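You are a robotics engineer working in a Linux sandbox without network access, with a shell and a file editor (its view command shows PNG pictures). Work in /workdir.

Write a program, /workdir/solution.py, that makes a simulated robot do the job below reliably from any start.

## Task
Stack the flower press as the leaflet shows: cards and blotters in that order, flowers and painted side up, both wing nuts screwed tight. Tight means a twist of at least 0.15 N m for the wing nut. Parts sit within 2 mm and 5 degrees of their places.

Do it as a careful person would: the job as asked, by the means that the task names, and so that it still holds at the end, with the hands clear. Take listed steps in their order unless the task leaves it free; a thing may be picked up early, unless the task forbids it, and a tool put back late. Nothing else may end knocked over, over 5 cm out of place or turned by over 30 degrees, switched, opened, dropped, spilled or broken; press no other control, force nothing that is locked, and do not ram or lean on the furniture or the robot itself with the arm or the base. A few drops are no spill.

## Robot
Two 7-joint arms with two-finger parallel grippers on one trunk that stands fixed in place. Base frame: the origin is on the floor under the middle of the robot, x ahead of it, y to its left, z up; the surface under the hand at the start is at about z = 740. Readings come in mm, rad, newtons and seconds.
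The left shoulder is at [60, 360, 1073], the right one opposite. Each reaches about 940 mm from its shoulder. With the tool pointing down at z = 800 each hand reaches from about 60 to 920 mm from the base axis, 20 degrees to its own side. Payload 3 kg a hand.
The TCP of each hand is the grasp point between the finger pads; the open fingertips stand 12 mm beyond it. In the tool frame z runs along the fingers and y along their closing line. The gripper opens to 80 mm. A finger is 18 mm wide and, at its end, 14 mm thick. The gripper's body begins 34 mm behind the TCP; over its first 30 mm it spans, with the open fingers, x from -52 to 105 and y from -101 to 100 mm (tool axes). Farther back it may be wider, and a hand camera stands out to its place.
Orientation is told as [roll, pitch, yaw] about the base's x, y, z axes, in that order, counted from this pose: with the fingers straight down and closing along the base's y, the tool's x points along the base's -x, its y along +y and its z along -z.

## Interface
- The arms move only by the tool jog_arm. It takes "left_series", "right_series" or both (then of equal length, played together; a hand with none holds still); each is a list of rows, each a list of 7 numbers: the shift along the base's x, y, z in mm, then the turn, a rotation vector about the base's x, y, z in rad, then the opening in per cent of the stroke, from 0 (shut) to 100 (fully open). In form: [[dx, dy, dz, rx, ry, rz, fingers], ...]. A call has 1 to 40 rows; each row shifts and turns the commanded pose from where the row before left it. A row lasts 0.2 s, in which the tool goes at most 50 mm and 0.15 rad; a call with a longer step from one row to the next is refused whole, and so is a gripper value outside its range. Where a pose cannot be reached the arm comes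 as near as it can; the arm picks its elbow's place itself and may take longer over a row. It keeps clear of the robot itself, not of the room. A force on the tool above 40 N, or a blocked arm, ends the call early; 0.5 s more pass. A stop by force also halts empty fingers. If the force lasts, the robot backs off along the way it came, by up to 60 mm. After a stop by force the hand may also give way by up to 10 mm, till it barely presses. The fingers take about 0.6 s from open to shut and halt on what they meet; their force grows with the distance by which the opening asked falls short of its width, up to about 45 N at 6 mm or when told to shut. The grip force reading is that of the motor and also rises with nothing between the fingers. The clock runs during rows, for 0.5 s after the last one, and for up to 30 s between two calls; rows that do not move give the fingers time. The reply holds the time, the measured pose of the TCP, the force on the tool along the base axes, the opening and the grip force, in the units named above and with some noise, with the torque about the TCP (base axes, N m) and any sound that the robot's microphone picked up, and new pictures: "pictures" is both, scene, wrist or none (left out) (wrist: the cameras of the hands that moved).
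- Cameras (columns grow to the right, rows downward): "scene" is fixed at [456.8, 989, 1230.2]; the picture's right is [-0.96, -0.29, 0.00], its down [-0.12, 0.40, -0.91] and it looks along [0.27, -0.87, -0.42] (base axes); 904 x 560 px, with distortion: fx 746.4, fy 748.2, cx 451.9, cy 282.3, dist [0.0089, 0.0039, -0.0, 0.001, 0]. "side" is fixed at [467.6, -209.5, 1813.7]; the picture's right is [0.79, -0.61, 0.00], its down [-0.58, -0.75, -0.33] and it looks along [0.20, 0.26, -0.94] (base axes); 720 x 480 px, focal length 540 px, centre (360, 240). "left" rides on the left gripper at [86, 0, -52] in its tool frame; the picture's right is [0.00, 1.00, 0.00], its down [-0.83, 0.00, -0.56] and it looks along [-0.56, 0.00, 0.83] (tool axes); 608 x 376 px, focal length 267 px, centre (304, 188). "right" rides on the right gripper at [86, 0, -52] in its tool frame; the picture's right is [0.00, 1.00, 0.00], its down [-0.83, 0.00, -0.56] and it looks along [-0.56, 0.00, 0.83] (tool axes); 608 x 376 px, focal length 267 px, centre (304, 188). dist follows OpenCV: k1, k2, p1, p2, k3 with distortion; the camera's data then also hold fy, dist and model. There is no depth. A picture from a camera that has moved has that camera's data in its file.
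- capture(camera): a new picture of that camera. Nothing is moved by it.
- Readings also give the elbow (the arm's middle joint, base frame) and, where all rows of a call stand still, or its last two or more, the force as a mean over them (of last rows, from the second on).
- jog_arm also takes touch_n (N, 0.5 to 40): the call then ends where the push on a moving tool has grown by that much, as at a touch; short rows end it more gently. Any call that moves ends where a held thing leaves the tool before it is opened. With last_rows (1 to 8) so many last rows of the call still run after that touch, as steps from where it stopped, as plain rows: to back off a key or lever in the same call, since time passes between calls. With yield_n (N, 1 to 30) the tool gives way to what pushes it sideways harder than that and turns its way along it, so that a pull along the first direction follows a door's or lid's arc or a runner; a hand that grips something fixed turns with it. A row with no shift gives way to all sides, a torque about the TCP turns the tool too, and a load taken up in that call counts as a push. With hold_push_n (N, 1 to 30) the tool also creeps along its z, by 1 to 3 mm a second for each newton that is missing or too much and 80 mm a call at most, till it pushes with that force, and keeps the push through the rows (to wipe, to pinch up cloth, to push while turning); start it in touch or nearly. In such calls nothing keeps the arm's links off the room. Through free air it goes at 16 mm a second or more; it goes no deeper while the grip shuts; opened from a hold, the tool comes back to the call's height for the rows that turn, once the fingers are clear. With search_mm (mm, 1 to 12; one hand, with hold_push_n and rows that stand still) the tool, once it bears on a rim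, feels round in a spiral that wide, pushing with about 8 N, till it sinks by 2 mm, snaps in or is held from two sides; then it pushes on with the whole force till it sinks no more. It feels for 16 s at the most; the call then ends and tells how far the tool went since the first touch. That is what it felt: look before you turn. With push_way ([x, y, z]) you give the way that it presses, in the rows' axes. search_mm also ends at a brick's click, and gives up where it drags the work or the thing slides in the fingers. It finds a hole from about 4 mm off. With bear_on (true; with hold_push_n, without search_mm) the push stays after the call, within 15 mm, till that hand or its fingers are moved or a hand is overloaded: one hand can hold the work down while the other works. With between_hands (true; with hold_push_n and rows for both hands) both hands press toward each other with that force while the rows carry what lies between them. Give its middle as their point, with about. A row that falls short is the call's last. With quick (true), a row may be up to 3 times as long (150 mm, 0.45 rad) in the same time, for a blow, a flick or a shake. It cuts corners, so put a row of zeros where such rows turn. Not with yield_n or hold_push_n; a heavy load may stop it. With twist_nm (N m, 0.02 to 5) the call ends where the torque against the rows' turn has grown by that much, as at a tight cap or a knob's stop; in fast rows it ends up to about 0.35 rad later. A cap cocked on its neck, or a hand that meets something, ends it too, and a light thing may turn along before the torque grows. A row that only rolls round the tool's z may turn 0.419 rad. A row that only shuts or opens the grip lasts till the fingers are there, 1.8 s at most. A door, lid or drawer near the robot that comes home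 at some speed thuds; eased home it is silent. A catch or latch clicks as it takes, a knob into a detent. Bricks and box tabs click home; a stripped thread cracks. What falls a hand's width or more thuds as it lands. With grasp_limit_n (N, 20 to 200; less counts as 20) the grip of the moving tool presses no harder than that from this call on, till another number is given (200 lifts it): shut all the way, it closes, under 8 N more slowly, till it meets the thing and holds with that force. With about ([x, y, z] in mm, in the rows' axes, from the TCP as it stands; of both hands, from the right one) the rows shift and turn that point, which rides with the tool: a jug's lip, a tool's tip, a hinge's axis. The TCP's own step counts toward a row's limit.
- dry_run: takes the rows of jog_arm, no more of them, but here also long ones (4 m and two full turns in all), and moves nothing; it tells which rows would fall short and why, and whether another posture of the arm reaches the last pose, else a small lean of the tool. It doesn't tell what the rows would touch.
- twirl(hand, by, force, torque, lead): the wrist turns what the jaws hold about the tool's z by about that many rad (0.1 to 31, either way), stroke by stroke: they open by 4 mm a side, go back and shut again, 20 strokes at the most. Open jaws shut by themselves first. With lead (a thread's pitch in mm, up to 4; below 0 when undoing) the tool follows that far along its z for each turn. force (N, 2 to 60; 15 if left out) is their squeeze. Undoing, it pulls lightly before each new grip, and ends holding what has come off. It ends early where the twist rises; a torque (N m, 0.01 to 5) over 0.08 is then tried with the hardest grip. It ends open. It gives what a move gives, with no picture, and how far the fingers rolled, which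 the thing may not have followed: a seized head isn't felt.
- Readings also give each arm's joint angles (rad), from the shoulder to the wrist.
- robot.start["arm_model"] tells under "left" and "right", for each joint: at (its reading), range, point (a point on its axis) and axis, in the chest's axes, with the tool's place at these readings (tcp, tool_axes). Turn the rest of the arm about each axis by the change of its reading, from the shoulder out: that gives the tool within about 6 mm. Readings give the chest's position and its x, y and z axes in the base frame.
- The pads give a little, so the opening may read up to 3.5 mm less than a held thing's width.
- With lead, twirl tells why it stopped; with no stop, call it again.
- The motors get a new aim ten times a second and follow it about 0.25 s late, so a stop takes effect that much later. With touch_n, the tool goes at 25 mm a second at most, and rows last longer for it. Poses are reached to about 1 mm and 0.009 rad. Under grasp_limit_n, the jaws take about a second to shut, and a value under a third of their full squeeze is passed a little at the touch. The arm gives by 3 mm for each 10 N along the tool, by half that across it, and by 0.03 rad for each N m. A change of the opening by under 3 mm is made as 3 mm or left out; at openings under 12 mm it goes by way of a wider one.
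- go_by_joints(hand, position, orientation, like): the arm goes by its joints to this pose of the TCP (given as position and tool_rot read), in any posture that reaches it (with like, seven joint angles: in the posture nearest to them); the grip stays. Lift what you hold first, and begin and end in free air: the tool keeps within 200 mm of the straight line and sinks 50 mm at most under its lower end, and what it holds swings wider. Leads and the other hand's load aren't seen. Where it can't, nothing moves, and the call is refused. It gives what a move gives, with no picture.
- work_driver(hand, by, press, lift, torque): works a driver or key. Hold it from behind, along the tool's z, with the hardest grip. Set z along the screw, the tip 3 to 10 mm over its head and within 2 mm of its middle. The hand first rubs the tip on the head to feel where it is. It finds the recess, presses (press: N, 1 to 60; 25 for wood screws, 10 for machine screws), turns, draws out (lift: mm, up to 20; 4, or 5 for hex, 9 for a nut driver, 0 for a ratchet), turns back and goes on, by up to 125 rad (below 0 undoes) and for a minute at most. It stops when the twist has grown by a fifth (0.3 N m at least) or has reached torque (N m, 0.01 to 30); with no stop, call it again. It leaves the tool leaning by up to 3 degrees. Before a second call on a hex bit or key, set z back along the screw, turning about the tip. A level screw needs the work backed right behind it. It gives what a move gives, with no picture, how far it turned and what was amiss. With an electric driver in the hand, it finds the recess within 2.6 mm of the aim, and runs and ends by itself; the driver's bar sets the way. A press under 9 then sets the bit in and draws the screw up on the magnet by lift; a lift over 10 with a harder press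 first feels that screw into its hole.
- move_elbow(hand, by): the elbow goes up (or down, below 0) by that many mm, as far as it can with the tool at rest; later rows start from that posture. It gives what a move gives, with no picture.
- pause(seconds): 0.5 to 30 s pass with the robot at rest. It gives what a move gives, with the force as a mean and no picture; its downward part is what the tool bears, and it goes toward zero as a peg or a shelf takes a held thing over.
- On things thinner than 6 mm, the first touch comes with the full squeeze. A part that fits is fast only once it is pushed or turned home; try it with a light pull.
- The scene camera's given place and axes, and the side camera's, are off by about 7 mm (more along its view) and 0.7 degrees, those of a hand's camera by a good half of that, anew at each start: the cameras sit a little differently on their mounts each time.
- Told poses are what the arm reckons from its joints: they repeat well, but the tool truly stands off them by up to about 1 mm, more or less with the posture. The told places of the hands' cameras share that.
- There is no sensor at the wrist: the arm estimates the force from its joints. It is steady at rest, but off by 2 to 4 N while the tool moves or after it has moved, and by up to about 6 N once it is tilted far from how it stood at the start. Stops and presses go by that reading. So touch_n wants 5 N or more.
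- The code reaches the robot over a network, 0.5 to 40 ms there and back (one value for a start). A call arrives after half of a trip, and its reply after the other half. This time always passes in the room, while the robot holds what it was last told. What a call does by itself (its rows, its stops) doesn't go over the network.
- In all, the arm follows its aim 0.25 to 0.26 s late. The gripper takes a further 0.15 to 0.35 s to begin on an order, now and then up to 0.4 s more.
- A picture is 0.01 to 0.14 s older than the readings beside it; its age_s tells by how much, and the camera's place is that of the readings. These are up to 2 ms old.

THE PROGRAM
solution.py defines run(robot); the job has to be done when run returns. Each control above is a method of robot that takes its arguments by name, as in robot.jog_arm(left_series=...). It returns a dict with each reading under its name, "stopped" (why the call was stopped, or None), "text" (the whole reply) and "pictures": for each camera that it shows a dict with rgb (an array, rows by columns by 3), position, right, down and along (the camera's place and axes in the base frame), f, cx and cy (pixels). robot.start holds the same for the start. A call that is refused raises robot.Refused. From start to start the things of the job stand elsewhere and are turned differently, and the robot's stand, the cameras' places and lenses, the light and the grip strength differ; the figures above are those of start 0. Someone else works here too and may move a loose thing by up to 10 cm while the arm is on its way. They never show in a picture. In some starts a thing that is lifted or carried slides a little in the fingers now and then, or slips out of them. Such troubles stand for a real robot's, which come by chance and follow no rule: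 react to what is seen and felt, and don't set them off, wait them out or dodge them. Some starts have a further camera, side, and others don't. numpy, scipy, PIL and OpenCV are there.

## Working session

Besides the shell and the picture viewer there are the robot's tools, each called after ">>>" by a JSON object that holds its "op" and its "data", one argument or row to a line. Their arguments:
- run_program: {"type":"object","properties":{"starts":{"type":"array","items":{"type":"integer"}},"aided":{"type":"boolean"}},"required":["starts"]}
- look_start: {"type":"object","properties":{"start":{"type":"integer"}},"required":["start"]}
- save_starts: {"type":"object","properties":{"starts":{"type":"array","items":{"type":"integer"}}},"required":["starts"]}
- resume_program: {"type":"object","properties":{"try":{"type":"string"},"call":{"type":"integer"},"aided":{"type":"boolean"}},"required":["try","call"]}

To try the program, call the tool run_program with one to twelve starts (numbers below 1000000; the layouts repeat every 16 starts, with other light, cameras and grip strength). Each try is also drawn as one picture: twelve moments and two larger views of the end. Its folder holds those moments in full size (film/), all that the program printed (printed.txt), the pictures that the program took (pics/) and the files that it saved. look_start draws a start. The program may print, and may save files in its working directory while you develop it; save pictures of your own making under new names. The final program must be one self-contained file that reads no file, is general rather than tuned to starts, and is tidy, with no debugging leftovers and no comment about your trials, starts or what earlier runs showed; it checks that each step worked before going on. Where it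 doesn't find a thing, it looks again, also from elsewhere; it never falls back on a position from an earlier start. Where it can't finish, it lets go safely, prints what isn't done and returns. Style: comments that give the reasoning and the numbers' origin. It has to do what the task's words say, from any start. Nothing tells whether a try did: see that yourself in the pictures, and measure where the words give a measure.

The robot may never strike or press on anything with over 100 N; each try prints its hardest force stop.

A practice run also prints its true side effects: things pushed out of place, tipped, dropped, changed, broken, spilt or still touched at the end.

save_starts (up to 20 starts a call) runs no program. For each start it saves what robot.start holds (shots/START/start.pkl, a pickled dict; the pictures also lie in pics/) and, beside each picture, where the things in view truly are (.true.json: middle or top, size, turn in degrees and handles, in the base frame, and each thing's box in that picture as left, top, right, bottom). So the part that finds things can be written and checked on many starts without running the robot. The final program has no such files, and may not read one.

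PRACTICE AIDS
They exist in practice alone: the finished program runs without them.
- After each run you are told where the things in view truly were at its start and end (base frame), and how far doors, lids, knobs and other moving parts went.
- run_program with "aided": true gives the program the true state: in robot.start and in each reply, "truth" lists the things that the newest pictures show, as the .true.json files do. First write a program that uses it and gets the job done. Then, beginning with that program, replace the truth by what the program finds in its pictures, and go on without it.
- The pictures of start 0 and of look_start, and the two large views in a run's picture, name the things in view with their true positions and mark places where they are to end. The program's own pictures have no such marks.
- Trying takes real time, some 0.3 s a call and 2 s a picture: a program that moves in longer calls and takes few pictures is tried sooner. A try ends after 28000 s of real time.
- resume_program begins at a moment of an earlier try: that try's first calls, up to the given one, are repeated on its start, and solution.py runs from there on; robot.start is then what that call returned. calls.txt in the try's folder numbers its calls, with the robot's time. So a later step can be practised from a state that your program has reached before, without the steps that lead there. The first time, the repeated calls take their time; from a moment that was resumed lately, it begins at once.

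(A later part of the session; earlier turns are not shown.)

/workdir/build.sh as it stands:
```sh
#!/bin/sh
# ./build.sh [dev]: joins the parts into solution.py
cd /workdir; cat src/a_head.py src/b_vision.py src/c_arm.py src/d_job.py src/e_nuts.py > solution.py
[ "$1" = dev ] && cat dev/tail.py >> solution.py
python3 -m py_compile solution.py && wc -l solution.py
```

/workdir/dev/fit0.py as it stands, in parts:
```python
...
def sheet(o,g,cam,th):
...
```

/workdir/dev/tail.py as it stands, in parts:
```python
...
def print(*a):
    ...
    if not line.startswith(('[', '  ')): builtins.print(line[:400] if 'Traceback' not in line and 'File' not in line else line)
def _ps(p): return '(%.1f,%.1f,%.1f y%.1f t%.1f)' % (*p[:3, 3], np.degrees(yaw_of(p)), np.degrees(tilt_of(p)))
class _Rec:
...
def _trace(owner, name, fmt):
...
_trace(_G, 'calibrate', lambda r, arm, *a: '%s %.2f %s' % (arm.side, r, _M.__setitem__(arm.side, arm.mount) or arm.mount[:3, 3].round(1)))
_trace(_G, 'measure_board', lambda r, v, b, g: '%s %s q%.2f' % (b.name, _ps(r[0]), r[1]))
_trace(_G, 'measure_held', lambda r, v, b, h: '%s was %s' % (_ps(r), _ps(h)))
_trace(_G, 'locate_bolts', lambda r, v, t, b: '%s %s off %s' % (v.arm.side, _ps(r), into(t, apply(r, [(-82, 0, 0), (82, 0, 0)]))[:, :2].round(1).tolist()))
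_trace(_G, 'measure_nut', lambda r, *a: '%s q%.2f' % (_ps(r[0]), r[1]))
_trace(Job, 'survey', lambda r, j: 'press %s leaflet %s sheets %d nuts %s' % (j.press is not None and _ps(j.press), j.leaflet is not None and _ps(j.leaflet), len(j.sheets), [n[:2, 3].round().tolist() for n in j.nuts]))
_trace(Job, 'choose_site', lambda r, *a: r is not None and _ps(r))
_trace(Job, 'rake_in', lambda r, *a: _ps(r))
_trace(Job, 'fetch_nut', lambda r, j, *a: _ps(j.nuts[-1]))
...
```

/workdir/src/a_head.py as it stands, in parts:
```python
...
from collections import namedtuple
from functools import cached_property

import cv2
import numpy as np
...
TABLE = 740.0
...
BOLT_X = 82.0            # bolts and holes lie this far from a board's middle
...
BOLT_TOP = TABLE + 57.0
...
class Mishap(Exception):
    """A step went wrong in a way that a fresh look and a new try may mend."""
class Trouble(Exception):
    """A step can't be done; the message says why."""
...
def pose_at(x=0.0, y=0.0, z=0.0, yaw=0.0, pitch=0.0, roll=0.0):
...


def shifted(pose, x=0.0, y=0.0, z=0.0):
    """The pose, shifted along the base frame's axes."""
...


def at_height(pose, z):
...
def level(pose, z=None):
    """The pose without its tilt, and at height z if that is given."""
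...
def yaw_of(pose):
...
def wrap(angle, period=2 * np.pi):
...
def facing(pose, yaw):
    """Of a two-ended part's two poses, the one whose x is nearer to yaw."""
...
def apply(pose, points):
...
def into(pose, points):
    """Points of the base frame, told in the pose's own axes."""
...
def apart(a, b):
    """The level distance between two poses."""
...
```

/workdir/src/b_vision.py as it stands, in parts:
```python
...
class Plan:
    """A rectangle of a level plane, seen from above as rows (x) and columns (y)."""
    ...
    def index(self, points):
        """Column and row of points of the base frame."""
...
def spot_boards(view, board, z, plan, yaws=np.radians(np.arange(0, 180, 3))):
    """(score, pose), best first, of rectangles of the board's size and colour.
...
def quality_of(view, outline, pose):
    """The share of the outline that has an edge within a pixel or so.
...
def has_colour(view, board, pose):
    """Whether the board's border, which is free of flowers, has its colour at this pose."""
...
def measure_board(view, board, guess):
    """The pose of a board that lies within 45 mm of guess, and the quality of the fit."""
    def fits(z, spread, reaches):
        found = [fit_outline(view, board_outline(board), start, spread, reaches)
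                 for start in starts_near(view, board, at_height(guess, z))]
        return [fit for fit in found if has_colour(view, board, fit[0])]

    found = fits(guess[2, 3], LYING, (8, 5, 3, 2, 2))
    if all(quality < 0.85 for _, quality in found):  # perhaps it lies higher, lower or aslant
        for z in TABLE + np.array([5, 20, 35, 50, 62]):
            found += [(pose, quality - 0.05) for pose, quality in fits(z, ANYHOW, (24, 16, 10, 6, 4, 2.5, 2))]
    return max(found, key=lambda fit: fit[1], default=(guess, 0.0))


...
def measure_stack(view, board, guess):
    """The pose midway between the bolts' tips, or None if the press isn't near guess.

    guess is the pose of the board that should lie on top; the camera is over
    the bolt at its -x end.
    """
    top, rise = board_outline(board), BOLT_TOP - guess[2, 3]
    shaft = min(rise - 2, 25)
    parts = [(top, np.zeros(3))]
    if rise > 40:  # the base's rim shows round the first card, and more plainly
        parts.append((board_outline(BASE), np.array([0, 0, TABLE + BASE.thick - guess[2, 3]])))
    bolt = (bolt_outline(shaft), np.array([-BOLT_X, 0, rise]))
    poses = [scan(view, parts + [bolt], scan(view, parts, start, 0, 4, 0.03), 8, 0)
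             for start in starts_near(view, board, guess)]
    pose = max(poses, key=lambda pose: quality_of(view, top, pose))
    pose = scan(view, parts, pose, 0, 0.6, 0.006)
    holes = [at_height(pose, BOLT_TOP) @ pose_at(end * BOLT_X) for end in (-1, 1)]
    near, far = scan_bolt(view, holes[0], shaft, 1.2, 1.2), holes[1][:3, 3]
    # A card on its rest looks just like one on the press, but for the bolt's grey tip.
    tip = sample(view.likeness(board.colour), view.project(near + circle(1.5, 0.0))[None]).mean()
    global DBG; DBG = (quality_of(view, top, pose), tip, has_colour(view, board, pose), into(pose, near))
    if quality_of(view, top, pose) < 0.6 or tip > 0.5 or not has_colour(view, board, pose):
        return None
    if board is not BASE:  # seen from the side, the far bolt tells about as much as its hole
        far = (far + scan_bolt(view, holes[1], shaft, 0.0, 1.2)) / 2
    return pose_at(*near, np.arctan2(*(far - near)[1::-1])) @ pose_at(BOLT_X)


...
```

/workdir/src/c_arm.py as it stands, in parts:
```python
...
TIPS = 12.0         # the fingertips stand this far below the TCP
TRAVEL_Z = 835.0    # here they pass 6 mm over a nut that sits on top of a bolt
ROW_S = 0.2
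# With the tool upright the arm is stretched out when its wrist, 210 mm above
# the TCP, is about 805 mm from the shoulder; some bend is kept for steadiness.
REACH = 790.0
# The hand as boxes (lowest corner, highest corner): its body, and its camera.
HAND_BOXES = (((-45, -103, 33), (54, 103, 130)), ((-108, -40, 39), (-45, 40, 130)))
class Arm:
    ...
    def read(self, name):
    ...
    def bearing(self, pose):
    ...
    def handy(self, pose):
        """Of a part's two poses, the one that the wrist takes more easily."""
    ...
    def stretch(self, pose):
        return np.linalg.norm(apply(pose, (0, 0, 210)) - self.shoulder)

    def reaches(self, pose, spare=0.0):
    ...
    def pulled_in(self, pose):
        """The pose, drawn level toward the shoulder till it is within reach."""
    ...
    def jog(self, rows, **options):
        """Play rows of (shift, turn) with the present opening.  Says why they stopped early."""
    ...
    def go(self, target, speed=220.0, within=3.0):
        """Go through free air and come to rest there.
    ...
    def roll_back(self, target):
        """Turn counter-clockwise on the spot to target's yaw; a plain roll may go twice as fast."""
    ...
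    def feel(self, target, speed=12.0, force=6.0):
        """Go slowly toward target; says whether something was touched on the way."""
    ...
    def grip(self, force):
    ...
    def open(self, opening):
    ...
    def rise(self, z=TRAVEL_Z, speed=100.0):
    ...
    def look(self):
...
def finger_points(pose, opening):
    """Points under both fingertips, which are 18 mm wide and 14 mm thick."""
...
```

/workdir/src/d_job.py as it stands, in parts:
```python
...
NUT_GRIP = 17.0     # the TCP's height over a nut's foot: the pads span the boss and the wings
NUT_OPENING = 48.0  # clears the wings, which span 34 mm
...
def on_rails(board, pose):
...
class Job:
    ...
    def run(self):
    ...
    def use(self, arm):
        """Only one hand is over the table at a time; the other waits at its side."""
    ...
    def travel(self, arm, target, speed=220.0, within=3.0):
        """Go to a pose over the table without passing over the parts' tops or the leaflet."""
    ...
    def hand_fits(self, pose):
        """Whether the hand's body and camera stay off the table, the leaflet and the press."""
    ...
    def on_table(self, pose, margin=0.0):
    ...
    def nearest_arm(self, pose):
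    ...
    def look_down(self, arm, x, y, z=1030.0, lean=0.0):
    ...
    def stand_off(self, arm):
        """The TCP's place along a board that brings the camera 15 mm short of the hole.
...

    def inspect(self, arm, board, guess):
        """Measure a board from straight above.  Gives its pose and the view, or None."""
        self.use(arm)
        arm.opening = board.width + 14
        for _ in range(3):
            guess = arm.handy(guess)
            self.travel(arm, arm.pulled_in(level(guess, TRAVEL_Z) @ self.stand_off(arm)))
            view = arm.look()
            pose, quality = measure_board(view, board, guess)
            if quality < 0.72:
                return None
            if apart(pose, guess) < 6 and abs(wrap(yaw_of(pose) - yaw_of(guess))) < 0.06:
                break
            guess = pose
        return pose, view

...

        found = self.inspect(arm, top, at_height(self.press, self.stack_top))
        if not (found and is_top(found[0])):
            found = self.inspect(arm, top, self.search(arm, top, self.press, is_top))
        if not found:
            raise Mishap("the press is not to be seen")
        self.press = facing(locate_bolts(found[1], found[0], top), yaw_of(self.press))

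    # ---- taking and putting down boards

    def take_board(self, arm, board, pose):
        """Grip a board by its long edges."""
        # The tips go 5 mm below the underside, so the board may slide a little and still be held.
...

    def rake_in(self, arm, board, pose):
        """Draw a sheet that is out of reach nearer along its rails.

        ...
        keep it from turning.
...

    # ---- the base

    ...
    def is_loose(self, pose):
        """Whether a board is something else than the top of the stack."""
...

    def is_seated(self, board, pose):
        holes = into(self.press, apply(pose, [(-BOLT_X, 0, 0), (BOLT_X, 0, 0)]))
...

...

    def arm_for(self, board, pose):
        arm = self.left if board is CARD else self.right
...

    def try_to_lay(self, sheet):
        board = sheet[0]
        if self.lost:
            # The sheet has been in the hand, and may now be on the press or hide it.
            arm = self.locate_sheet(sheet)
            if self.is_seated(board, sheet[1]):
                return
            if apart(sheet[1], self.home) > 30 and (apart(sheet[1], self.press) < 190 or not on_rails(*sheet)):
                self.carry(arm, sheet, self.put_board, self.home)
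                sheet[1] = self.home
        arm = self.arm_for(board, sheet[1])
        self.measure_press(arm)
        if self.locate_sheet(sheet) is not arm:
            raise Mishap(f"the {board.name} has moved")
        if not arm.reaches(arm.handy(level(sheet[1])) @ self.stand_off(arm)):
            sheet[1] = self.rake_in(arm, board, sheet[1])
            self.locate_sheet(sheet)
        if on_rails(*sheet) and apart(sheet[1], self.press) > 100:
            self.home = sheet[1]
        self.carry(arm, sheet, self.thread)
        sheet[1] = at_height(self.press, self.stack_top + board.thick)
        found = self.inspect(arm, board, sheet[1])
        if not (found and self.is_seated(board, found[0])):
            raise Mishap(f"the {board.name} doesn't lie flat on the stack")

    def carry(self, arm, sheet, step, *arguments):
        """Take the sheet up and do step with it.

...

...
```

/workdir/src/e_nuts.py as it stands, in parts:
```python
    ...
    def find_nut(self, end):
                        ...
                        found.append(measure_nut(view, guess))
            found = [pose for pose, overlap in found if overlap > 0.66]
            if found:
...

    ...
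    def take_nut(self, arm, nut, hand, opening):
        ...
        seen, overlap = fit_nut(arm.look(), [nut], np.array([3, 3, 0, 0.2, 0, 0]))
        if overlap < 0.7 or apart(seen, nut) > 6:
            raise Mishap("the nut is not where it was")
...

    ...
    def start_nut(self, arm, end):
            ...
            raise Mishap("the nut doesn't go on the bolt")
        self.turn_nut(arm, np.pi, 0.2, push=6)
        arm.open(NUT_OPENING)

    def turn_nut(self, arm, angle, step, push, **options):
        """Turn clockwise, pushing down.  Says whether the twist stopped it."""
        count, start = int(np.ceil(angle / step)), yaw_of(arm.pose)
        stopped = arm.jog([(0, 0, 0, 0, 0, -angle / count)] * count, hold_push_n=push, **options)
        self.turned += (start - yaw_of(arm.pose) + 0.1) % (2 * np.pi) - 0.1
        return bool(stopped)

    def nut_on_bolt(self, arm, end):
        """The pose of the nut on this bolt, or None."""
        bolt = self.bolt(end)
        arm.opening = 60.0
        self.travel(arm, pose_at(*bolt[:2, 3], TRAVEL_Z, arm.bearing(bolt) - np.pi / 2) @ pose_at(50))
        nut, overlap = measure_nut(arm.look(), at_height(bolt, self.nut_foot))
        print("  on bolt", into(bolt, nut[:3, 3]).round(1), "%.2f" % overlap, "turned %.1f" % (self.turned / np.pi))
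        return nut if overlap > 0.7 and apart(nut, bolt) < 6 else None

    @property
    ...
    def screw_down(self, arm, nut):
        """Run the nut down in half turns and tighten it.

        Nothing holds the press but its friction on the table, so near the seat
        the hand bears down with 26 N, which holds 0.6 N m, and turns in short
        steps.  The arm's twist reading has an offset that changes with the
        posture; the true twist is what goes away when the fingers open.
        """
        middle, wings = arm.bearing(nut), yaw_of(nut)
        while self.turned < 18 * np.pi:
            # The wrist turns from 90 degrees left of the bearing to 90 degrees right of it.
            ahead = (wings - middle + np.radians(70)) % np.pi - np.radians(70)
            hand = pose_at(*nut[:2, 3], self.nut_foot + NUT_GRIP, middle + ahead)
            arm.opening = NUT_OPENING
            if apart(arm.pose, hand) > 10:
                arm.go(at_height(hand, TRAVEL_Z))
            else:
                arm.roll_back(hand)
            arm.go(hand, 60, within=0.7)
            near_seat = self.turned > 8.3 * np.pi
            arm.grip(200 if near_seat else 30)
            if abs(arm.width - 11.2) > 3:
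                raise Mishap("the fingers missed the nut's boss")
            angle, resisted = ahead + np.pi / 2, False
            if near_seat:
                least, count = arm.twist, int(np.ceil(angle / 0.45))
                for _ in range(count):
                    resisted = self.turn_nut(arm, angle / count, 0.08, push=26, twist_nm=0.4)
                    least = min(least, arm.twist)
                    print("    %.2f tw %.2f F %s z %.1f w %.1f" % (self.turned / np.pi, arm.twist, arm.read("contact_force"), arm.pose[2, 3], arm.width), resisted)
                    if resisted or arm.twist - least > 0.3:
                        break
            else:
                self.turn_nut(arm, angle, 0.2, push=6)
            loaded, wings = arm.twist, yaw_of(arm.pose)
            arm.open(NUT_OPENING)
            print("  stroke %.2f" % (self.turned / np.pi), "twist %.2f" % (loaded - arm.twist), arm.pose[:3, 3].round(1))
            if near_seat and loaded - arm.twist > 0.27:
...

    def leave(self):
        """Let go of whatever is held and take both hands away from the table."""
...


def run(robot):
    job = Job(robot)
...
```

```bash
cd /workdir && python3 - <<'E'
import re
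def sub(f,a,b,n=1):
    s=open(f).read(); assert s.count(a)>=1,(f,a); assert n==0 or s.count(a)==n,(f,a,s.count(a)); open(f,'w').write(s.replace(a,b))
def between(f,a,b,new):
    s=open(f).read(); i=s.index(a); j=s.index(b,i); open(f,'w').write(s[:i]+new+s[j:])
V,A,J,N='src/b_vision.py','src/c_arm.py','src/d_job.py','src/e_nuts.py'
sub(V,'''    """The pose of a board that lies within 45 mm of guess, and the quality of the fit."""''','''    """The pose of a board that lies within 45 mm of guess, or None."""''')
sub(V,'''    return max(found, key=lambda fit: fit[1], default=(guess, 0.0))
''','''    pose, quality = max(found, key=lambda fit: fit[1], default=(None, 0.0))
    return pose if quality > 0.72 else None
''')
sub(V,'''    """The pose midway between the bolts' tips, or None if the press isn't near guess.

    guess is the pose of the board that should lie on top; the camera is over
    the bolt at its -x end.
''','''    """The pose midway between the bolts, or None if the press isn't within 45 mm of guess.

    guess is the pose of the board that should lie on top; the camera is over
    the bolt at its -x end.
''')
sub(V,'''    global DBG; DBG = (quality_of(view, top, pose), tip, has_colour(view, board, pose), into(pose, near))
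''','')
sub(V,'''    return pose_at(*near, np.arctan2(*(far - near)[1::-1])) @ pose_at(BOLT_X)''','''    return pose_at(*near[:2], guess[2, 3], np.arctan2(*(far - near)[1::-1])) @ pose_at(BOLT_X)''')

sub(A,'''# With the tool upright the arm is stretched out when its wrist, 210 mm above
# the TCP, is about 805 mm from the shoulder; some bend is kept for steadiness.
REACH = 790.0
''','''# By the arm's model, the wrist lies 207 mm behind the TCP and 88 mm off the
# tool's axis, and gets 719 mm from the shoulder at most.  Of that reach of
# 807 mm, some is kept as a bend for steadiness.
WRIST_BACK, WRIST_OFF, REACH = 207.0, 88.0, 790.0
''')
sub(A,'''        return np.linalg.norm(apply(pose, (0, 0, 210)) - self.shoulder)
''','''        """How much of its reach the arm needs for this pose of the hand."""
        x, y, z = into(pose, self.shoulder)
        return np.hypot(np.hypot(x, y) - WRIST_OFF, z - WRIST_BACK) + WRIST_OFF
''')

between(J,'    def inspect(self, arm','    # ---- taking and putting','''    def inspect(self, arm, board, guess, measure=measure_board):
        """Measure a board from straight above.  Gives its pose, or None."""
        self.use(arm)
        arm.opening = board.width + 14
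        for _ in range(3):
            guess = arm.handy(guess)
            self.travel(arm, arm.pulled_in(level(guess, TRAVEL_Z) @ self.stand_off(arm)))
            pose = measure(arm.look(), board, guess)
            if pose is None or (apart(pose, guess) < 6 and abs(wrap(yaw_of(pose) - yaw_of(guess))) < 0.06):
                break
            guess = pose
        return pose

    def sightings(self, arm, board, near, heights):
        """Rough poses of a board as seen from high up, first round the place near, then all over."""
        x, y = near[:2, 3]
        for eye_x, eye_y in ((x - 70, y), (500, 50 + 250 * arm.sign), (600, 50), (500, 50 - 250 * arm.sign)):
            eye = pose_at(eye_x, eye_y, 1000)
            view = self.look_down(arm if arm.stretch(eye) < REACH + 60 else self.nearest_arm(eye), *eye[:3, 3])
            spots = [(score - apart(pose, near) / 600, pose) for z in heights
                     for score, pose in spot_boards(view, board, z, Plan(eye_x + 120, eye_y, 300, 400, 3.0))
                     if self.on_table(pose, -20)]
            tried = []
            for _, guess in sorted(spots, key=lambda spot: -spot[0]):
                if len(tried) < 3 and all(apart(guess, other) > 30 for other in tried):
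                    tried.append(guess)
                    yield guess

    def search(self, arm, board, near):
        """Look for a loose sheet; it may lie on the table, on a rest or on the press."""
        for guess in self.sightings(arm, board, near, (745, 765, 790)):
            pose = self.inspect(self.arm_for(board, guess), board, guess)
            if pose is not None and self.is_loose(pose):
                return pose
        raise Mishap(f"the {board.name} is not to be seen")

    def measure_press(self, arm):
        """Find the press with this arm's own camera, from where it will lay a sheet.

        The arm's own errors are then the same in measuring and in laying.
        """
        top, was = self.stack[-1], at_height(self.press, self.stack_top)
        for guess in chain([was], self.sightings(arm, top, was, [self.stack_top])):
            # Nobody moves a thing by more than 100 mm.
            pose = self.inspect(arm, top, guess, measure_stack) if apart(guess, was) < 150 else None
            if pose is not None:
                self.press = facing(level(pose, BOLT_TOP), yaw_of(was))
                return
        raise Mishap("the press is not to be seen")

''')
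sub('src/a_head.py','from functools import cached_property\n','from functools import cached_property\nfrom itertools import chain\n')

between(J,'    def rake_in','    # ---- the base','''    def draw_in(self, arm, board, pose):
        """Slide a sheet that is out of reach nearer along its rails.

        It is gripped by its nearer end, which juts out over the rails, and
        the hand leans outward, which gains 3 mm of reach for each degree.
        """
        pose = arm.handy(level(pose))
        side = np.sign(np.sin(arm.bearing(pose) - yaw_of(pose)))  # the far edge, along its y
        inward, opening = -side * pose[:3, 1], board.width + 14
        end = min((pose @ pose_at(x, z=-board.thick / 2) for x in (-BOLT_X, BOLT_X)), key=arm.stretch)
        for lean in np.radians(np.arange(13)):
            hand = end @ pose_at(roll=side * lean) @ pose_at(z=TIPS - 5 - board.thick / 2)
            hand = hand @ pose_at(z=max(0.0, TABLE + 2 - finger_points(hand, opening)[:, 2].min()))
            if arm.reaches(hand):
                break
        if not (arm.reaches(hand, spare=-10) and self.hand_fits(hand)):
            raise Trouble(f"the {board.name} is out of reach")
        pull = 20.0
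        while arm.stretch(shifted(pose, *pull * inward)) > REACH - 15:
            pull += 5
        arm.opening = opening
        self.travel(arm, at_height(hand, TRAVEL_Z))
        arm.go(hand @ pose_at(z=24), 120, within=1.5)
        arm.feel(hand, speed=20)
        arm.grip(20)
        arm.feel(shifted(arm.pose, *pull * inward), speed=25, force=10)
        arm.open(opening)
        arm.rise()
        return shifted(pose, *pull * inward)

''')

between(J,'    def is_seated','    def arm_for','''    def is_seated(self, arm, board):
        """Whether the sheet is seen on top of the stack, with a bolt through its hole."""
        place = at_height(self.press, self.stack_top + board.thick)
        return self.inspect(arm, board, place, measure_stack) is not None

    def locate_sheet(self, sheet):
        """Measure the sheet where it was, or wherever it has got to.  Gives the arm over it."""
        board, guess = sheet
        pose = self.inspect(self.arm_for(board, guess), board, guess)
        if pose is None or not self.is_loose(pose):
            pose = self.search(self.busy, board, guess)
        sheet[1] = pose
        return self.busy

''')
between(J,'    def try_to_lay','    def carry','''    def try_to_lay(self, sheet):
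        board = sheet[0]
        if self.lost:
            # The sheet has been in the hand, and may now be on the press or hide it.
            if apart(sheet[1], self.press) < 40 and self.is_seated(self.busy, board):
                return
            arm = self.locate_sheet(sheet)
            if apart(sheet[1], self.home) > 30 and (apart(sheet[1], self.press) < 190 or not on_rails(*sheet)):
                self.carry(arm, sheet, self.put_board, self.home)
                sheet[1] = self.home
        arm = self.arm_for(board, sheet[1])
        self.measure_press(arm)
        if self.locate_sheet(sheet) is not arm:
            raise Mishap(f"the {board.name} has moved")
        if not arm.reaches(arm.handy(level(sheet[1])) @ self.stand_off(arm)):
            sheet[1] = self.draw_in(arm, *sheet)
            self.locate_sheet(sheet)
        if on_rails(*sheet) and apart(sheet[1], self.press) > 100:
            self.home = sheet[1]
        self.carry(arm, sheet, self.thread)
        sheet[1] = at_height(self.press, self.stack_top + board.thick)
        if not self.is_seated(arm, board):
            raise Mishap(f"the {board.name} doesn't lie flat on the stack")

''')

sub(N,'overlap > 0.66]','overlap > 0.6]')
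sub(N,'if overlap < 0.7 or apart(seen, nut) > 6:','if overlap < 0.45 or apart(seen, nut) > 6:')
sub(N,'return nut if overlap > 0.7 and','return nut if overlap > 0.5 and')
sub(N,'''        self.turn_nut(arm, np.pi, 0.2, push=6)
        arm.open(NUT_OPENING)
''','''        self.turn_nut(arm, np.pi, 0.2, push=6)
''')
between(N,'    def turn_nut','    def nut_on_bolt','''    def turn_nut(self, arm, angle, step, push, **options):
        """Turn the nut clockwise, pushing down, and let it go.  Says whether it resisted."""
        count, start = int(np.ceil(angle / step)), yaw_of(arm.pose)
        rows = [(0, 0, 0, 0, 0, 0)] * 2 + [(0, 0, 0, 0, 0, -angle / count)] * count  # the push comes first
        stopped = arm.jog(rows, hold_push_n=push, **options)
        self.turned += (start - yaw_of(arm.pose) + 0.1) % (2 * np.pi) - 0.1
        # The twist reading has an offset; the true twist is what goes away when the fingers open.
        loaded = arm.twist
        arm.open(NUT_OPENING)
        twist = loaded - arm.twist
        print("  stroke %.2f" % (self.turned / np.pi), "twist %.2f" % twist, arm.pose[:3, 3].round(1), (stopped or "")[:60])
        # Pushing leaves the arm's aim 0.4 mm too low for each newton.
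        arm.jog([(0, 0, 0.4 * push + 1, 0, 0, 0)])
        return bool(stopped) or twist > 0.3

''')
between(N,'        """Run the nut down in half turns','    def leave','''        """Run the nut down in half turns and tighten it.

        Nothing holds the press but its friction on the table, so near the seat
        the hand bears down with 26 N, which holds 0.6 N m, and turns slowly.
        The twist reading scatters by 0.1 N m, so the turn goes on till it has
        grown by 0.4, and the nut must resist as much in a second, short stroke.
        """
        middle, wings, resisted = arm.bearing(nut), yaw_of(nut), False
        while self.turned < 18 * np.pi:
            # The wrist turns from 90 degrees left of the bearing to 90 degrees right of it.
            ahead = (wings - middle + np.radians(50)) % np.pi - np.radians(50)
            hand = pose_at(*nut[:2, 3], self.nut_foot + NUT_GRIP, middle + ahead)
            arm.opening = NUT_OPENING
            if apart(arm.pose, hand) > 10:
                arm.go(at_height(hand, TRAVEL_Z))
            else:
                arm.roll_back(hand)
            arm.go(hand, 60, within=0.7)
            near_seat = self.turned > 8.3 * np.pi
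            arm.grip(200 if near_seat else 30)
            if abs(arm.width - 11.2) > 3:
                raise Mishap("the fingers missed the nut's boss")
            angle = min(ahead + np.pi / 2, np.pi)
            if not near_seat:
                self.turn_nut(arm, angle, 0.2, push=6)
            elif not resisted:
                resisted = self.turn_nut(arm, angle, 0.085, push=26, twist_nm=0.4)
            elif self.turn_nut(arm, 0.7, 0.06, push=26, twist_nm=0.4):
                arm.rise()
                return
            else:
                resisted = False
            wings = yaw_of(arm.pose)
        raise Trouble("a wing nut turns without getting tight")

''')
T='dev/tail.py'
sub(T,"""lambda r, v, b, g: '%s %s q%.2f' % (b.name, _ps(r[0]), r[1]))""","""lambda r, v, b, g: '%s %s' % (b.name, _ps(r)))""")
between(T,"_trace(_G, 'locate_bolts'","_trace(_G, 'measure_nut'","""_trace(_G, 'measure_stack', lambda r, v, b, g: '%s %s %s' % (v.arm.side, b.name, _ps(r)))\n""")
sub(T,"def _ps(p): return '(","def _ps(p): return None if p is None else '(")
sub(T,"'rake_in'","'draw_in'")
sub(T,"def run(robot):","Job.inspect.__defaults__ = (measure_board,)\ndef run(robot):")
E
./build.sh dev
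```

```text
1568 solution.py
```

```bash
cd /workdir && sed -i 's/np.radians(50)) % np.pi - np.radians(50)/np.radians(70)) % np.pi - np.radians(70)/' src/e_nuts.py && ./build.sh dev
```

```text
1568 solution.py
```

>>> {"op": "run_program", "data": {
  "starts": [4,21,19,23],
  "aided": true
}}

```text
start 4: the program ran to its end; ended at 1009 s after 570 calls; force stops 0; side effects: none; picture: runs/017_start4/film.png
truly, at the start (base frame, mm): press base middle [703.0, 131.0, 768.0], turned -69.0 degrees; press card middle [633.0, 431.0, 756.0], turned -103.0 degrees; pansy blotter middle [812.0, -190.0, 755.0], turned -99.0 degrees; press card middle [718.0, 414.0, 756.0], turned -102.0 degrees; fern blotter middle [643.0, -158.0, 755.0], turned -100.0 degrees; press card middle [802.0, 398.0, 756.0], turned -101.0 degrees; daisy blotter middle [727.0, -174.0, 755.0], turned -102.0 degrees; press card middle [886.0, 381.0, 756.0], turned -100.0 degrees; top board middle [896.0, -207.0, 759.0], turned -101.0 degrees; wing nut middle [573.0, 117.0, 750.0], turned -22.0 degrees; wing nut middle [662.0, -11.0, 750.0], turned 54.0 degrees; drying rest middle [769.0, -182.0, 747.0], turned -101.0 degrees; drying rest middle [760.0, 406.0, 747.0], turned -101.0 degrees
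truly, at the end (base frame, mm): press base middle [652.0, 141.0, 768.0], turned -72.0 degrees; press card middle [651.0, 140.0, 754.0], turned -72.0 degrees; pansy blotter middle [651.0, 141.0, 757.0], turned -72.0 degrees; press card middle [651.0, 140.0, 761.0], turned -72.0 degrees; fern blotter middle [652.0, 141.0, 764.0], turned -72.0 degrees; press card middle [652.0, 141.0, 768.0], turned -72.0 degrees; daisy blotter middle [651.0, 140.0, 771.0], turned -72.0 degrees; press card middle [651.0, 140.0, 775.0], turned -72.0 degrees; top board middle [651.0, 140.0, 782.0], turned -72.0 degrees; wing nut middle [677.0, 63.0, 797.0], turned 61.0 degrees; wing nut middle [626.0, 218.0, 797.0], turned -152.0 degrees; drying rest middle [760.0, 406.0, 747.0], turned -101.0 degrees
Trying again to bring the base within reach: it slipped out of the fingers.
Trying again to lay the pansy blotter: it hangs askew in the fingers.
The press is stacked and both wing nuts are tight.
END t=1009 calls=571

start 21: the program ran to its end; ended at 984 s after 570 calls; force stops 0; side effects: none; picture: runs/017_start21/film.png
truly, at the start (base frame, mm): press base middle [628.0, 141.0, 768.0], turned 84.0 degrees; press card middle [538.0, 493.0, 756.0], turned -94.0 degrees; pansy blotter middle [783.0, -109.0, 755.0], turned -98.0 degrees; press card middle [624.0, 490.0, 756.0], turned -93.0 degrees; fern blotter middle [613.0, -80.0, 755.0], turned -99.0 degrees; press card middle [710.0, 487.0, 756.0], turned -92.0 degrees; daisy blotter middle [698.0, -94.0, 755.0], turned -101.0 degrees; press card middle [796.0, 483.0, 756.0], turned -91.0 degrees; top board middle [868.0, -123.0, 759.0], turned -100.0 degrees; wing nut middle [840.0, 57.0, 750.0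], turned -98.0 degrees; wing nut middle [718.0, 176.0, 750.0], turned 120.0 degrees; drying rest middle [740.0, -101.0, 747.0], turned -100.0 degrees; drying rest middle [667.0, 488.0, 747.0], turned -92.0 degrees; leaflet middle [1011.0, 230.0, 873.0], turned -94.0 degrees
truly, at the end (base frame, mm): press base middle [663.0, 130.0, 768.0], turned 57.0 degrees; press card middle [664.0, 131.0, 754.0], turned -123.0 degrees; pansy blotter middle [662.0, 130.0, 757.0], turned -123.0 degrees; press card middle [663.0, 129.0, 761.0], turned -123.0 degrees; fern blotter middle [663.0, 130.0, 764.0], turned -123.0 degrees; press card middle [663.0, 129.0, 768.0], turned -123.0 degrees; daisy blotter middle [663.0, 131.0, 771.0], turned -123.0 degrees; press card middle [664.0, 131.0, 775.0], turned -123.0 degrees; top board middle [663.0, 131.0, 782.0], turned -123.0 degrees; wing nut middle [618.0, 61.0, 797.0], turned -9.0 degrees; wing nut middle [709.0, 198.0, 797.0], turned -167.0 degrees; drying rest middle [667.0, 488.0, 747.0], turned -92.0 degrees
Trying again to lay the card: it can't be measured in the hand.
Trying again to lay the card: it can't be measured in the hand.
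Trying again to screw a wing nut on: there is no room to take the nut.
Trying again to screw a wing nut on: there is no room to take the nut.
The press is stacked and both wing nuts are tight.
END t=984 calls=571

start 19: the program ran to its end; ended at 881 s after 482 calls; force stops 0; side effects: none; picture: runs/017_start19/film.png
truly, at the start (base frame, mm): press base middle [686.0, 160.0, 768.0], turned 11.0 degrees; press card middle [548.0, 383.0, 756.0], turned -80.0 degrees; pansy blotter middle [725.0, -198.0, 755.0], turned -83.0 degrees; press card middle [632.0, 399.0, 756.0], turned -79.0 degrees; fern blotter middle [554.0, -214.0, 755.0], turned -84.0 degrees; press card middle [717.0, 416.0, 756.0], turned -78.0 degrees; daisy blotter middle [639.0, -206.0, 755.0], turned -86.0 degrees; press card middle [801.0, 433.0, 756.0], turned -77.0 degrees; top board middle [811.0, -190.0, 759.0], turned -85.0 degrees; wing nut middle [692.0, 39.0, 750.0], turned 98.0 degrees; wing nut middle [530.0, 159.0, 750.0], turned -83.0 degrees; drying rest middle [682.0, -202.0, 747.0], turned -85.0 degrees; drying rest middle [675.0, 408.0, 747.0], turned -79.0 degrees
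truly, at the end (base frame, mm): press base middle [684.0, 196.0, 768.0], turned -48.0 degrees; press card middle [683.0, 196.0, 754.0], turned -48.0 degrees; pansy blotter middle [683.0, 197.0, 757.0], turned 132.0 degrees; press card middle [682.0, 196.0, 761.0], turned -48.0 degrees; fern blotter middle [683.0, 196.0, 764.0], turned 132.0 degrees; press card middle [683.0, 196.0, 768.0], turned -48.0 degrees; daisy blotter middle [683.0, 196.0, 771.0], turned 132.0 degrees; press card middle [683.0, 197.0, 775.0], turned -48.0 degrees; top board middle [682.0, 196.0, 782.0], turned 132.0 degrees; wing nut middle [738.0, 135.0, 797.0], turned 134.0 degrees; wing nut middle [629.0, 257.0, 797.0], turned 47.0 degrees; drying rest middle [675.0, 408.0, 747.0], turned -79.0 degrees; drying rest middle [682.0, -202.0, 747.0], turned -85.0 degrees
The press is stacked and both wing nuts are tight.
END t=881 calls=483

start 23: the program ran to its end; ended at 904 s after 498 calls; force stops 0; side effects: none; picture: runs/017_start23/film.png
truly, at the start (base frame, mm): press base middle [608.0, 223.0, 768.0], turned 6.0 degrees; press card middle [504.0, 424.0, 756.0], turned -90.0 degrees; pansy blotter middle [680.0, -115.0, 755.0], turned -84.0 degrees; press card middle [590.0, 426.0, 756.0], turned -89.0 degrees; fern blotter middle [509.0, -129.0, 755.0], turned -84.0 degrees; press card middle [676.0, 428.0, 756.0], turned -88.0 degrees; daisy blotter middle [594.0, -122.0, 755.0], turned -86.0 degrees; press card middle [762.0, 430.0, 756.0], turned -87.0 degrees; top board middle [766.0, -108.0, 759.0], turned -85.0 degrees; wing nut middle [728.0, 72.0, 750.0], turned -61.0 degrees; wing nut middle [764.0, 182.0, 750.0], turned 42.0 degrees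; drying rest middle [637.0, -118.0, 747.0], turned -85.0 degrees; drying rest middle [633.0, 427.0, 747.0], turned -89.0 degrees
truly, at the end (base frame, mm): press base middle [585.0, 222.0, 768.0], turned -14.0 degrees; press card middle [586.0, 221.0, 754.0], turned -14.0 degrees; pansy blotter middle [586.0, 222.0, 757.0], turned 166.0 degrees; press card middle [586.0, 222.0, 761.0], turned -14.0 degrees; fern blotter middle [586.0, 222.0, 764.0], turned 166.0 degrees; press card middle [586.0, 222.0, 768.0], turned -14.0 degrees; daisy blotter middle [586.0, 222.0, 771.0], turned 166.0 degrees; press card middle [586.0, 222.0, 775.0], turned -14.0 degrees; top board middle [586.0, 222.0, 782.0], turned 166.0 degrees; wing nut middle [506.0, 241.0, 797.0], turned 25.0 degrees; wing nut middle [665.0, 202.0, 797.0], turned -169.0 degrees; drying rest middle [633.0, 427.0, 747.0], turned -89.0 degrees
The press is stacked and both wing nuts are tight.
END t=904 calls=499
```

```bash
cd /workdir; grep -v "measure_board\|measure_held" runs/017_start21/trace.txt | cut -c1-170; grep -B3 -A1 "can't be measured" runs/017_start21/trace.txt | cut -c1-150
```

```text
[16 t33] calibrate left 0.29 [-86.4  -1.7  51.6]
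[26 t50] calibrate right 0.21 [-83.4  -1.9  47.3]
[29 t57] survey press (619.0,145.0,797.0 y84.0 t0.0) leaflet (915.0,241.0,740.0 y-4.0 t0.0) sheets 8 nuts [[718.0, 176.0], [836.0, 59.0]]
[31 t80] measure_stack left base (627.7,141.0,752.0 y-95.9 t0.0)
[33 t82] measure_stack left base (627.6,140.9,752.0 y-96.0 t0.0)
[35 t86] choose_site False
[37 t89] measure_stack left base (627.7,141.0,752.0 y-95.9 t0.0)
[57 t117] measure_stack left card (627.7,140.9,756.0 y-96.0 t0.0)
[60 t124] measure_stack right card (627.5,141.3,756.0 y84.1 t0.0)
[79 t150] measure_stack right pansy blotter (627.2,141.8,759.0 y84.3 t0.0)
[82 t157] measure_stack left pansy blotter (627.3,141.1,758.8 y-96.1 t0.0)
Trying again to lay the card: it can't be measured in the hand.
[101 t188] measure_stack left pansy blotter (627.3,141.2,758.8 y-96.1 t0.0)
Trying again to lay the card: it can't be measured in the hand.
[119 t216] measure_stack left pansy blotter (627.3,141.2,758.8 y-96.0 t0.0)
[138 t242] measure_stack left card (627.8,141.2,762.8 y-95.8 t0.0)
[141 t249] measure_stack right card (627.3,141.7,762.8 y84.1 t0.0)
[160 t273] measure_stack right fern blotter (627.3,141.5,765.8 y84.0 t0.0)
[163 t280] measure_stack left fern blotter (627.7,141.2,765.6 y-95.8 t0.0)
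[182 t306] measure_stack left card (628.1,141.0,769.6 y-95.5 t0.0)
[185 t315] measure_stack right card (628.0,141.5,769.6 y84.1 t0.0)
[206 t342] measure_stack right daisy blotter (627.4,141.6,772.6 y84.4 t0.0)
[209 t350] measure_stack left daisy blotter (627.7,141.2,772.4 y-95.8 t0.0)
[228 t376] measure_stack left card (627.8,141.1,776.4 y-95.6 t0.0)
[231 t384] measure_stack right card (628.0,141.5,776.4 y84.2 t0.0)
[244 t404] draw_in (784.1,-108.5,763.9 y80.2 t0.0)
[264 t428] measure_stack right top board (627.5,141.1,786.4 y84.3 t0.0)
[267 t435] measure_stack left top board (627.7,141.2,786.4 y-95.8 t0.0)
[269 t438] measure_nut (839.6,57.8,740.0 y83.8 t0.0) q0.79
[269 t438] measure_nut (718.1,176.3,740.0 y122.3 t0.0) q0.74
Trying again to screw a wing nut on: there is no room to take the nut.
[272 t443] measure_stack left top board (627.5,141.1,786.4 y-95.8 t0.0)
[274 t447] measure_nut (840.0,57.3,740.0 y82.0 t0.0) q0.76
[274 t447] measure_nut (718.1,175.7,740.0 y121.2 t0.0) q0.74
Trying again to screw a wing nut on: there is no room to take the nut.
[277 t452] measure_stack left top board (627.7,141.1,786.4 y-95.8 t0.0)
[279 t455] measure_nut (839.6,58.0,740.0 y81.6 t0.0) q0.77
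[279 t455] measure_nut (717.8,176.0,740.0 y121.6 t0.0) q0.75
[294 t474] fetch_nut (762.8,176.0,740.0 y-29.2 t0.0)
[296 t475] measure_nut (762.5,177.1,740.0 y132.8 t0.0) q0.78
[296 t475] measure_nut (840.1,57.7,740.0 y83.1 t0.0) q0.75
[311 t493] fetch_nut (762.5,177.1,740.0 y-35.0 t0.0)
[313 t495] measure_nut (840.1,57.7,740.0 y81.6 t0.0) q0.76
[313 t495] measure_nut (762.9,177.7,740.0 y129.4 t0.0) q0.76
  nut in hand (0.0,0.0,-16.9 y43.1 t2.7) (0.0,0.0,-16.9 y48.2 t4.7) (-0.0,-0.0,-17.0 y5.2 t2.1) top q0.89 hole [0.8 0.6 0. ] tip [ 0.4 -0.2  0. ]
  nut try 0 0 sunk 4.2
  stroke 1.00 twist -0.02 [635.5 223.  808.9] 
[337 t530] measure_nut (635.8,223.0,791.9 y74.9 t0.0) q0.83
  on bolt [ 0.4  0.2 -5.1] 0.83 turned 1.0
  stroke 1.99 twist -0.02 [636.2 223.6 808. ] 
  stroke 2.99 twist -0.01 [635.8 223.1 807.5] 
  stroke 3.99 twist 0.01 [636.7 223.7 807. ] 
  stroke 4.99 twist -0.02 [636.3 223.2 806.5] 
  stroke 5.99 twist -0.03 [636.5 223.6 806. ] 
  stroke 6.99 twist 0.00 [635.9 223.  805.7] 
  stroke 7.99 twist 0.02 [635.9 222.8 805. ] 
  stroke 8.98 twist -0.02 [635.7 223.3 804.5] 
  stroke 9.98 twist -0.06 [637.3 222.3 803.2] 
  stroke 10.98 twist -0.03 [637.  223.5 803.3] 
  stroke 11.98 twist -0.13 [638.3 222.9 802.2] 
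  stroke 12.28 twist 0.02 [637.3 223.2 800.1] stopped in row 14 (left hand): the torque grew by the amount
  stroke 12.32 twist 0.06 [637.7 223.3 802.5] stopped in row 5 (left hand): the torque grew by the amount 
[425 t713] measure_stack left top board (626.1,142.6,786.4 y-97.9 t0.0)
[427 t716] measure_nut (839.8,57.9,740.0 y81.0 t0.0) q0.78
[443 t741] fetch_nut (779.8,102.9,740.0 y-98.6 t0.0)
[445 t747] measure_nut (779.9,102.7,740.0 y81.2 t0.0) q0.81
  nut in hand (0.0,-0.0,-16.4 y1.3 t1.9) (0.1,0.0,-18.2 y0.8 t17.7) (-0.1,-0.0,-18.8 y-0.5 t19.6) top q0.89 hole [1.4 0.3 0. ] tip [ 0.6 -0.7  0. ]
  nut try 0 0 sunk 4.8
  stroke 1.00 twist 0.03 [614.7  61.2 808.5] 
[468 t783] measure_nut (614.8,61.5,791.9 y63.1 t0.0) q0.78
  on bolt [ 0.2 -0.  -5.1] 0.78 turned 1.0
  stroke 2.00 twist 0.00 [614.6  61.5 808.1] 
  stroke 3.00 twist 0.01 [614.6  62.  807.7] 
  stroke 4.00 twist 0.00 [614.6  61.2 807.1] 
  stroke 5.00 twist 0.11 [614.7  61.5 807.3] 
  stroke 6.00 twist 0.02 [614.   61.4 806.6] 
  stroke 7.00 twist 0.02 [614.2  61.3 805.8] 
  stroke 8.00 twist 0.08 [614.3  60.7 804.9] 
  stroke 9.00 twist 0.01 [614.3  60.5 804.4] 
  stroke 10.00 twist -0.01 [615.2  59.8 803.8] 
  stroke 11.00 twist -0.14 [614.8  59.2 803.3] 
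  stroke 12.00 twist 0.18 [615.9  59.  802.1] 
  stroke 12.41 twist 0.05 [619.7  62.5 802.4] stopped in row 18 (left hand): the torque grew by the amount
  stroke 12.52 twist 0.32 [618.1  62.5 802.2] stopped in row 9 (left hand): the torque grew by the amount 
The press is stacked and both wing nuts are tight.
END t=984 calls=571
[79 t150] measure_stack right pansy blotter (627.2,141.8,759.0 y84.3 t0.0)
[82 t157] measure_stack left pansy blotter (627.3,141.1,758.8 y-96.1 t0.0)
[84 t160] measure_board card (624.6,490.2,758.0 y-92.7 t0.1)
Trying again to lay the card: it can't be measured in the hand.
[99 t185] measure_board card (624.6,489.3,757.7 y-92.9 t0.1)
[101 t188] measure_stack left pansy blotter (627.3,141.2,758.8 y-96.1 t0.0)
[103 t190] measure_board card (624.8,489.5,757.8 y-92.8 t0.1)
Trying again to lay the card: it can't be measured in the hand.
[117 t214] measure_board card (625.4,489.7,757.8 y-93.2 t0.0)
```

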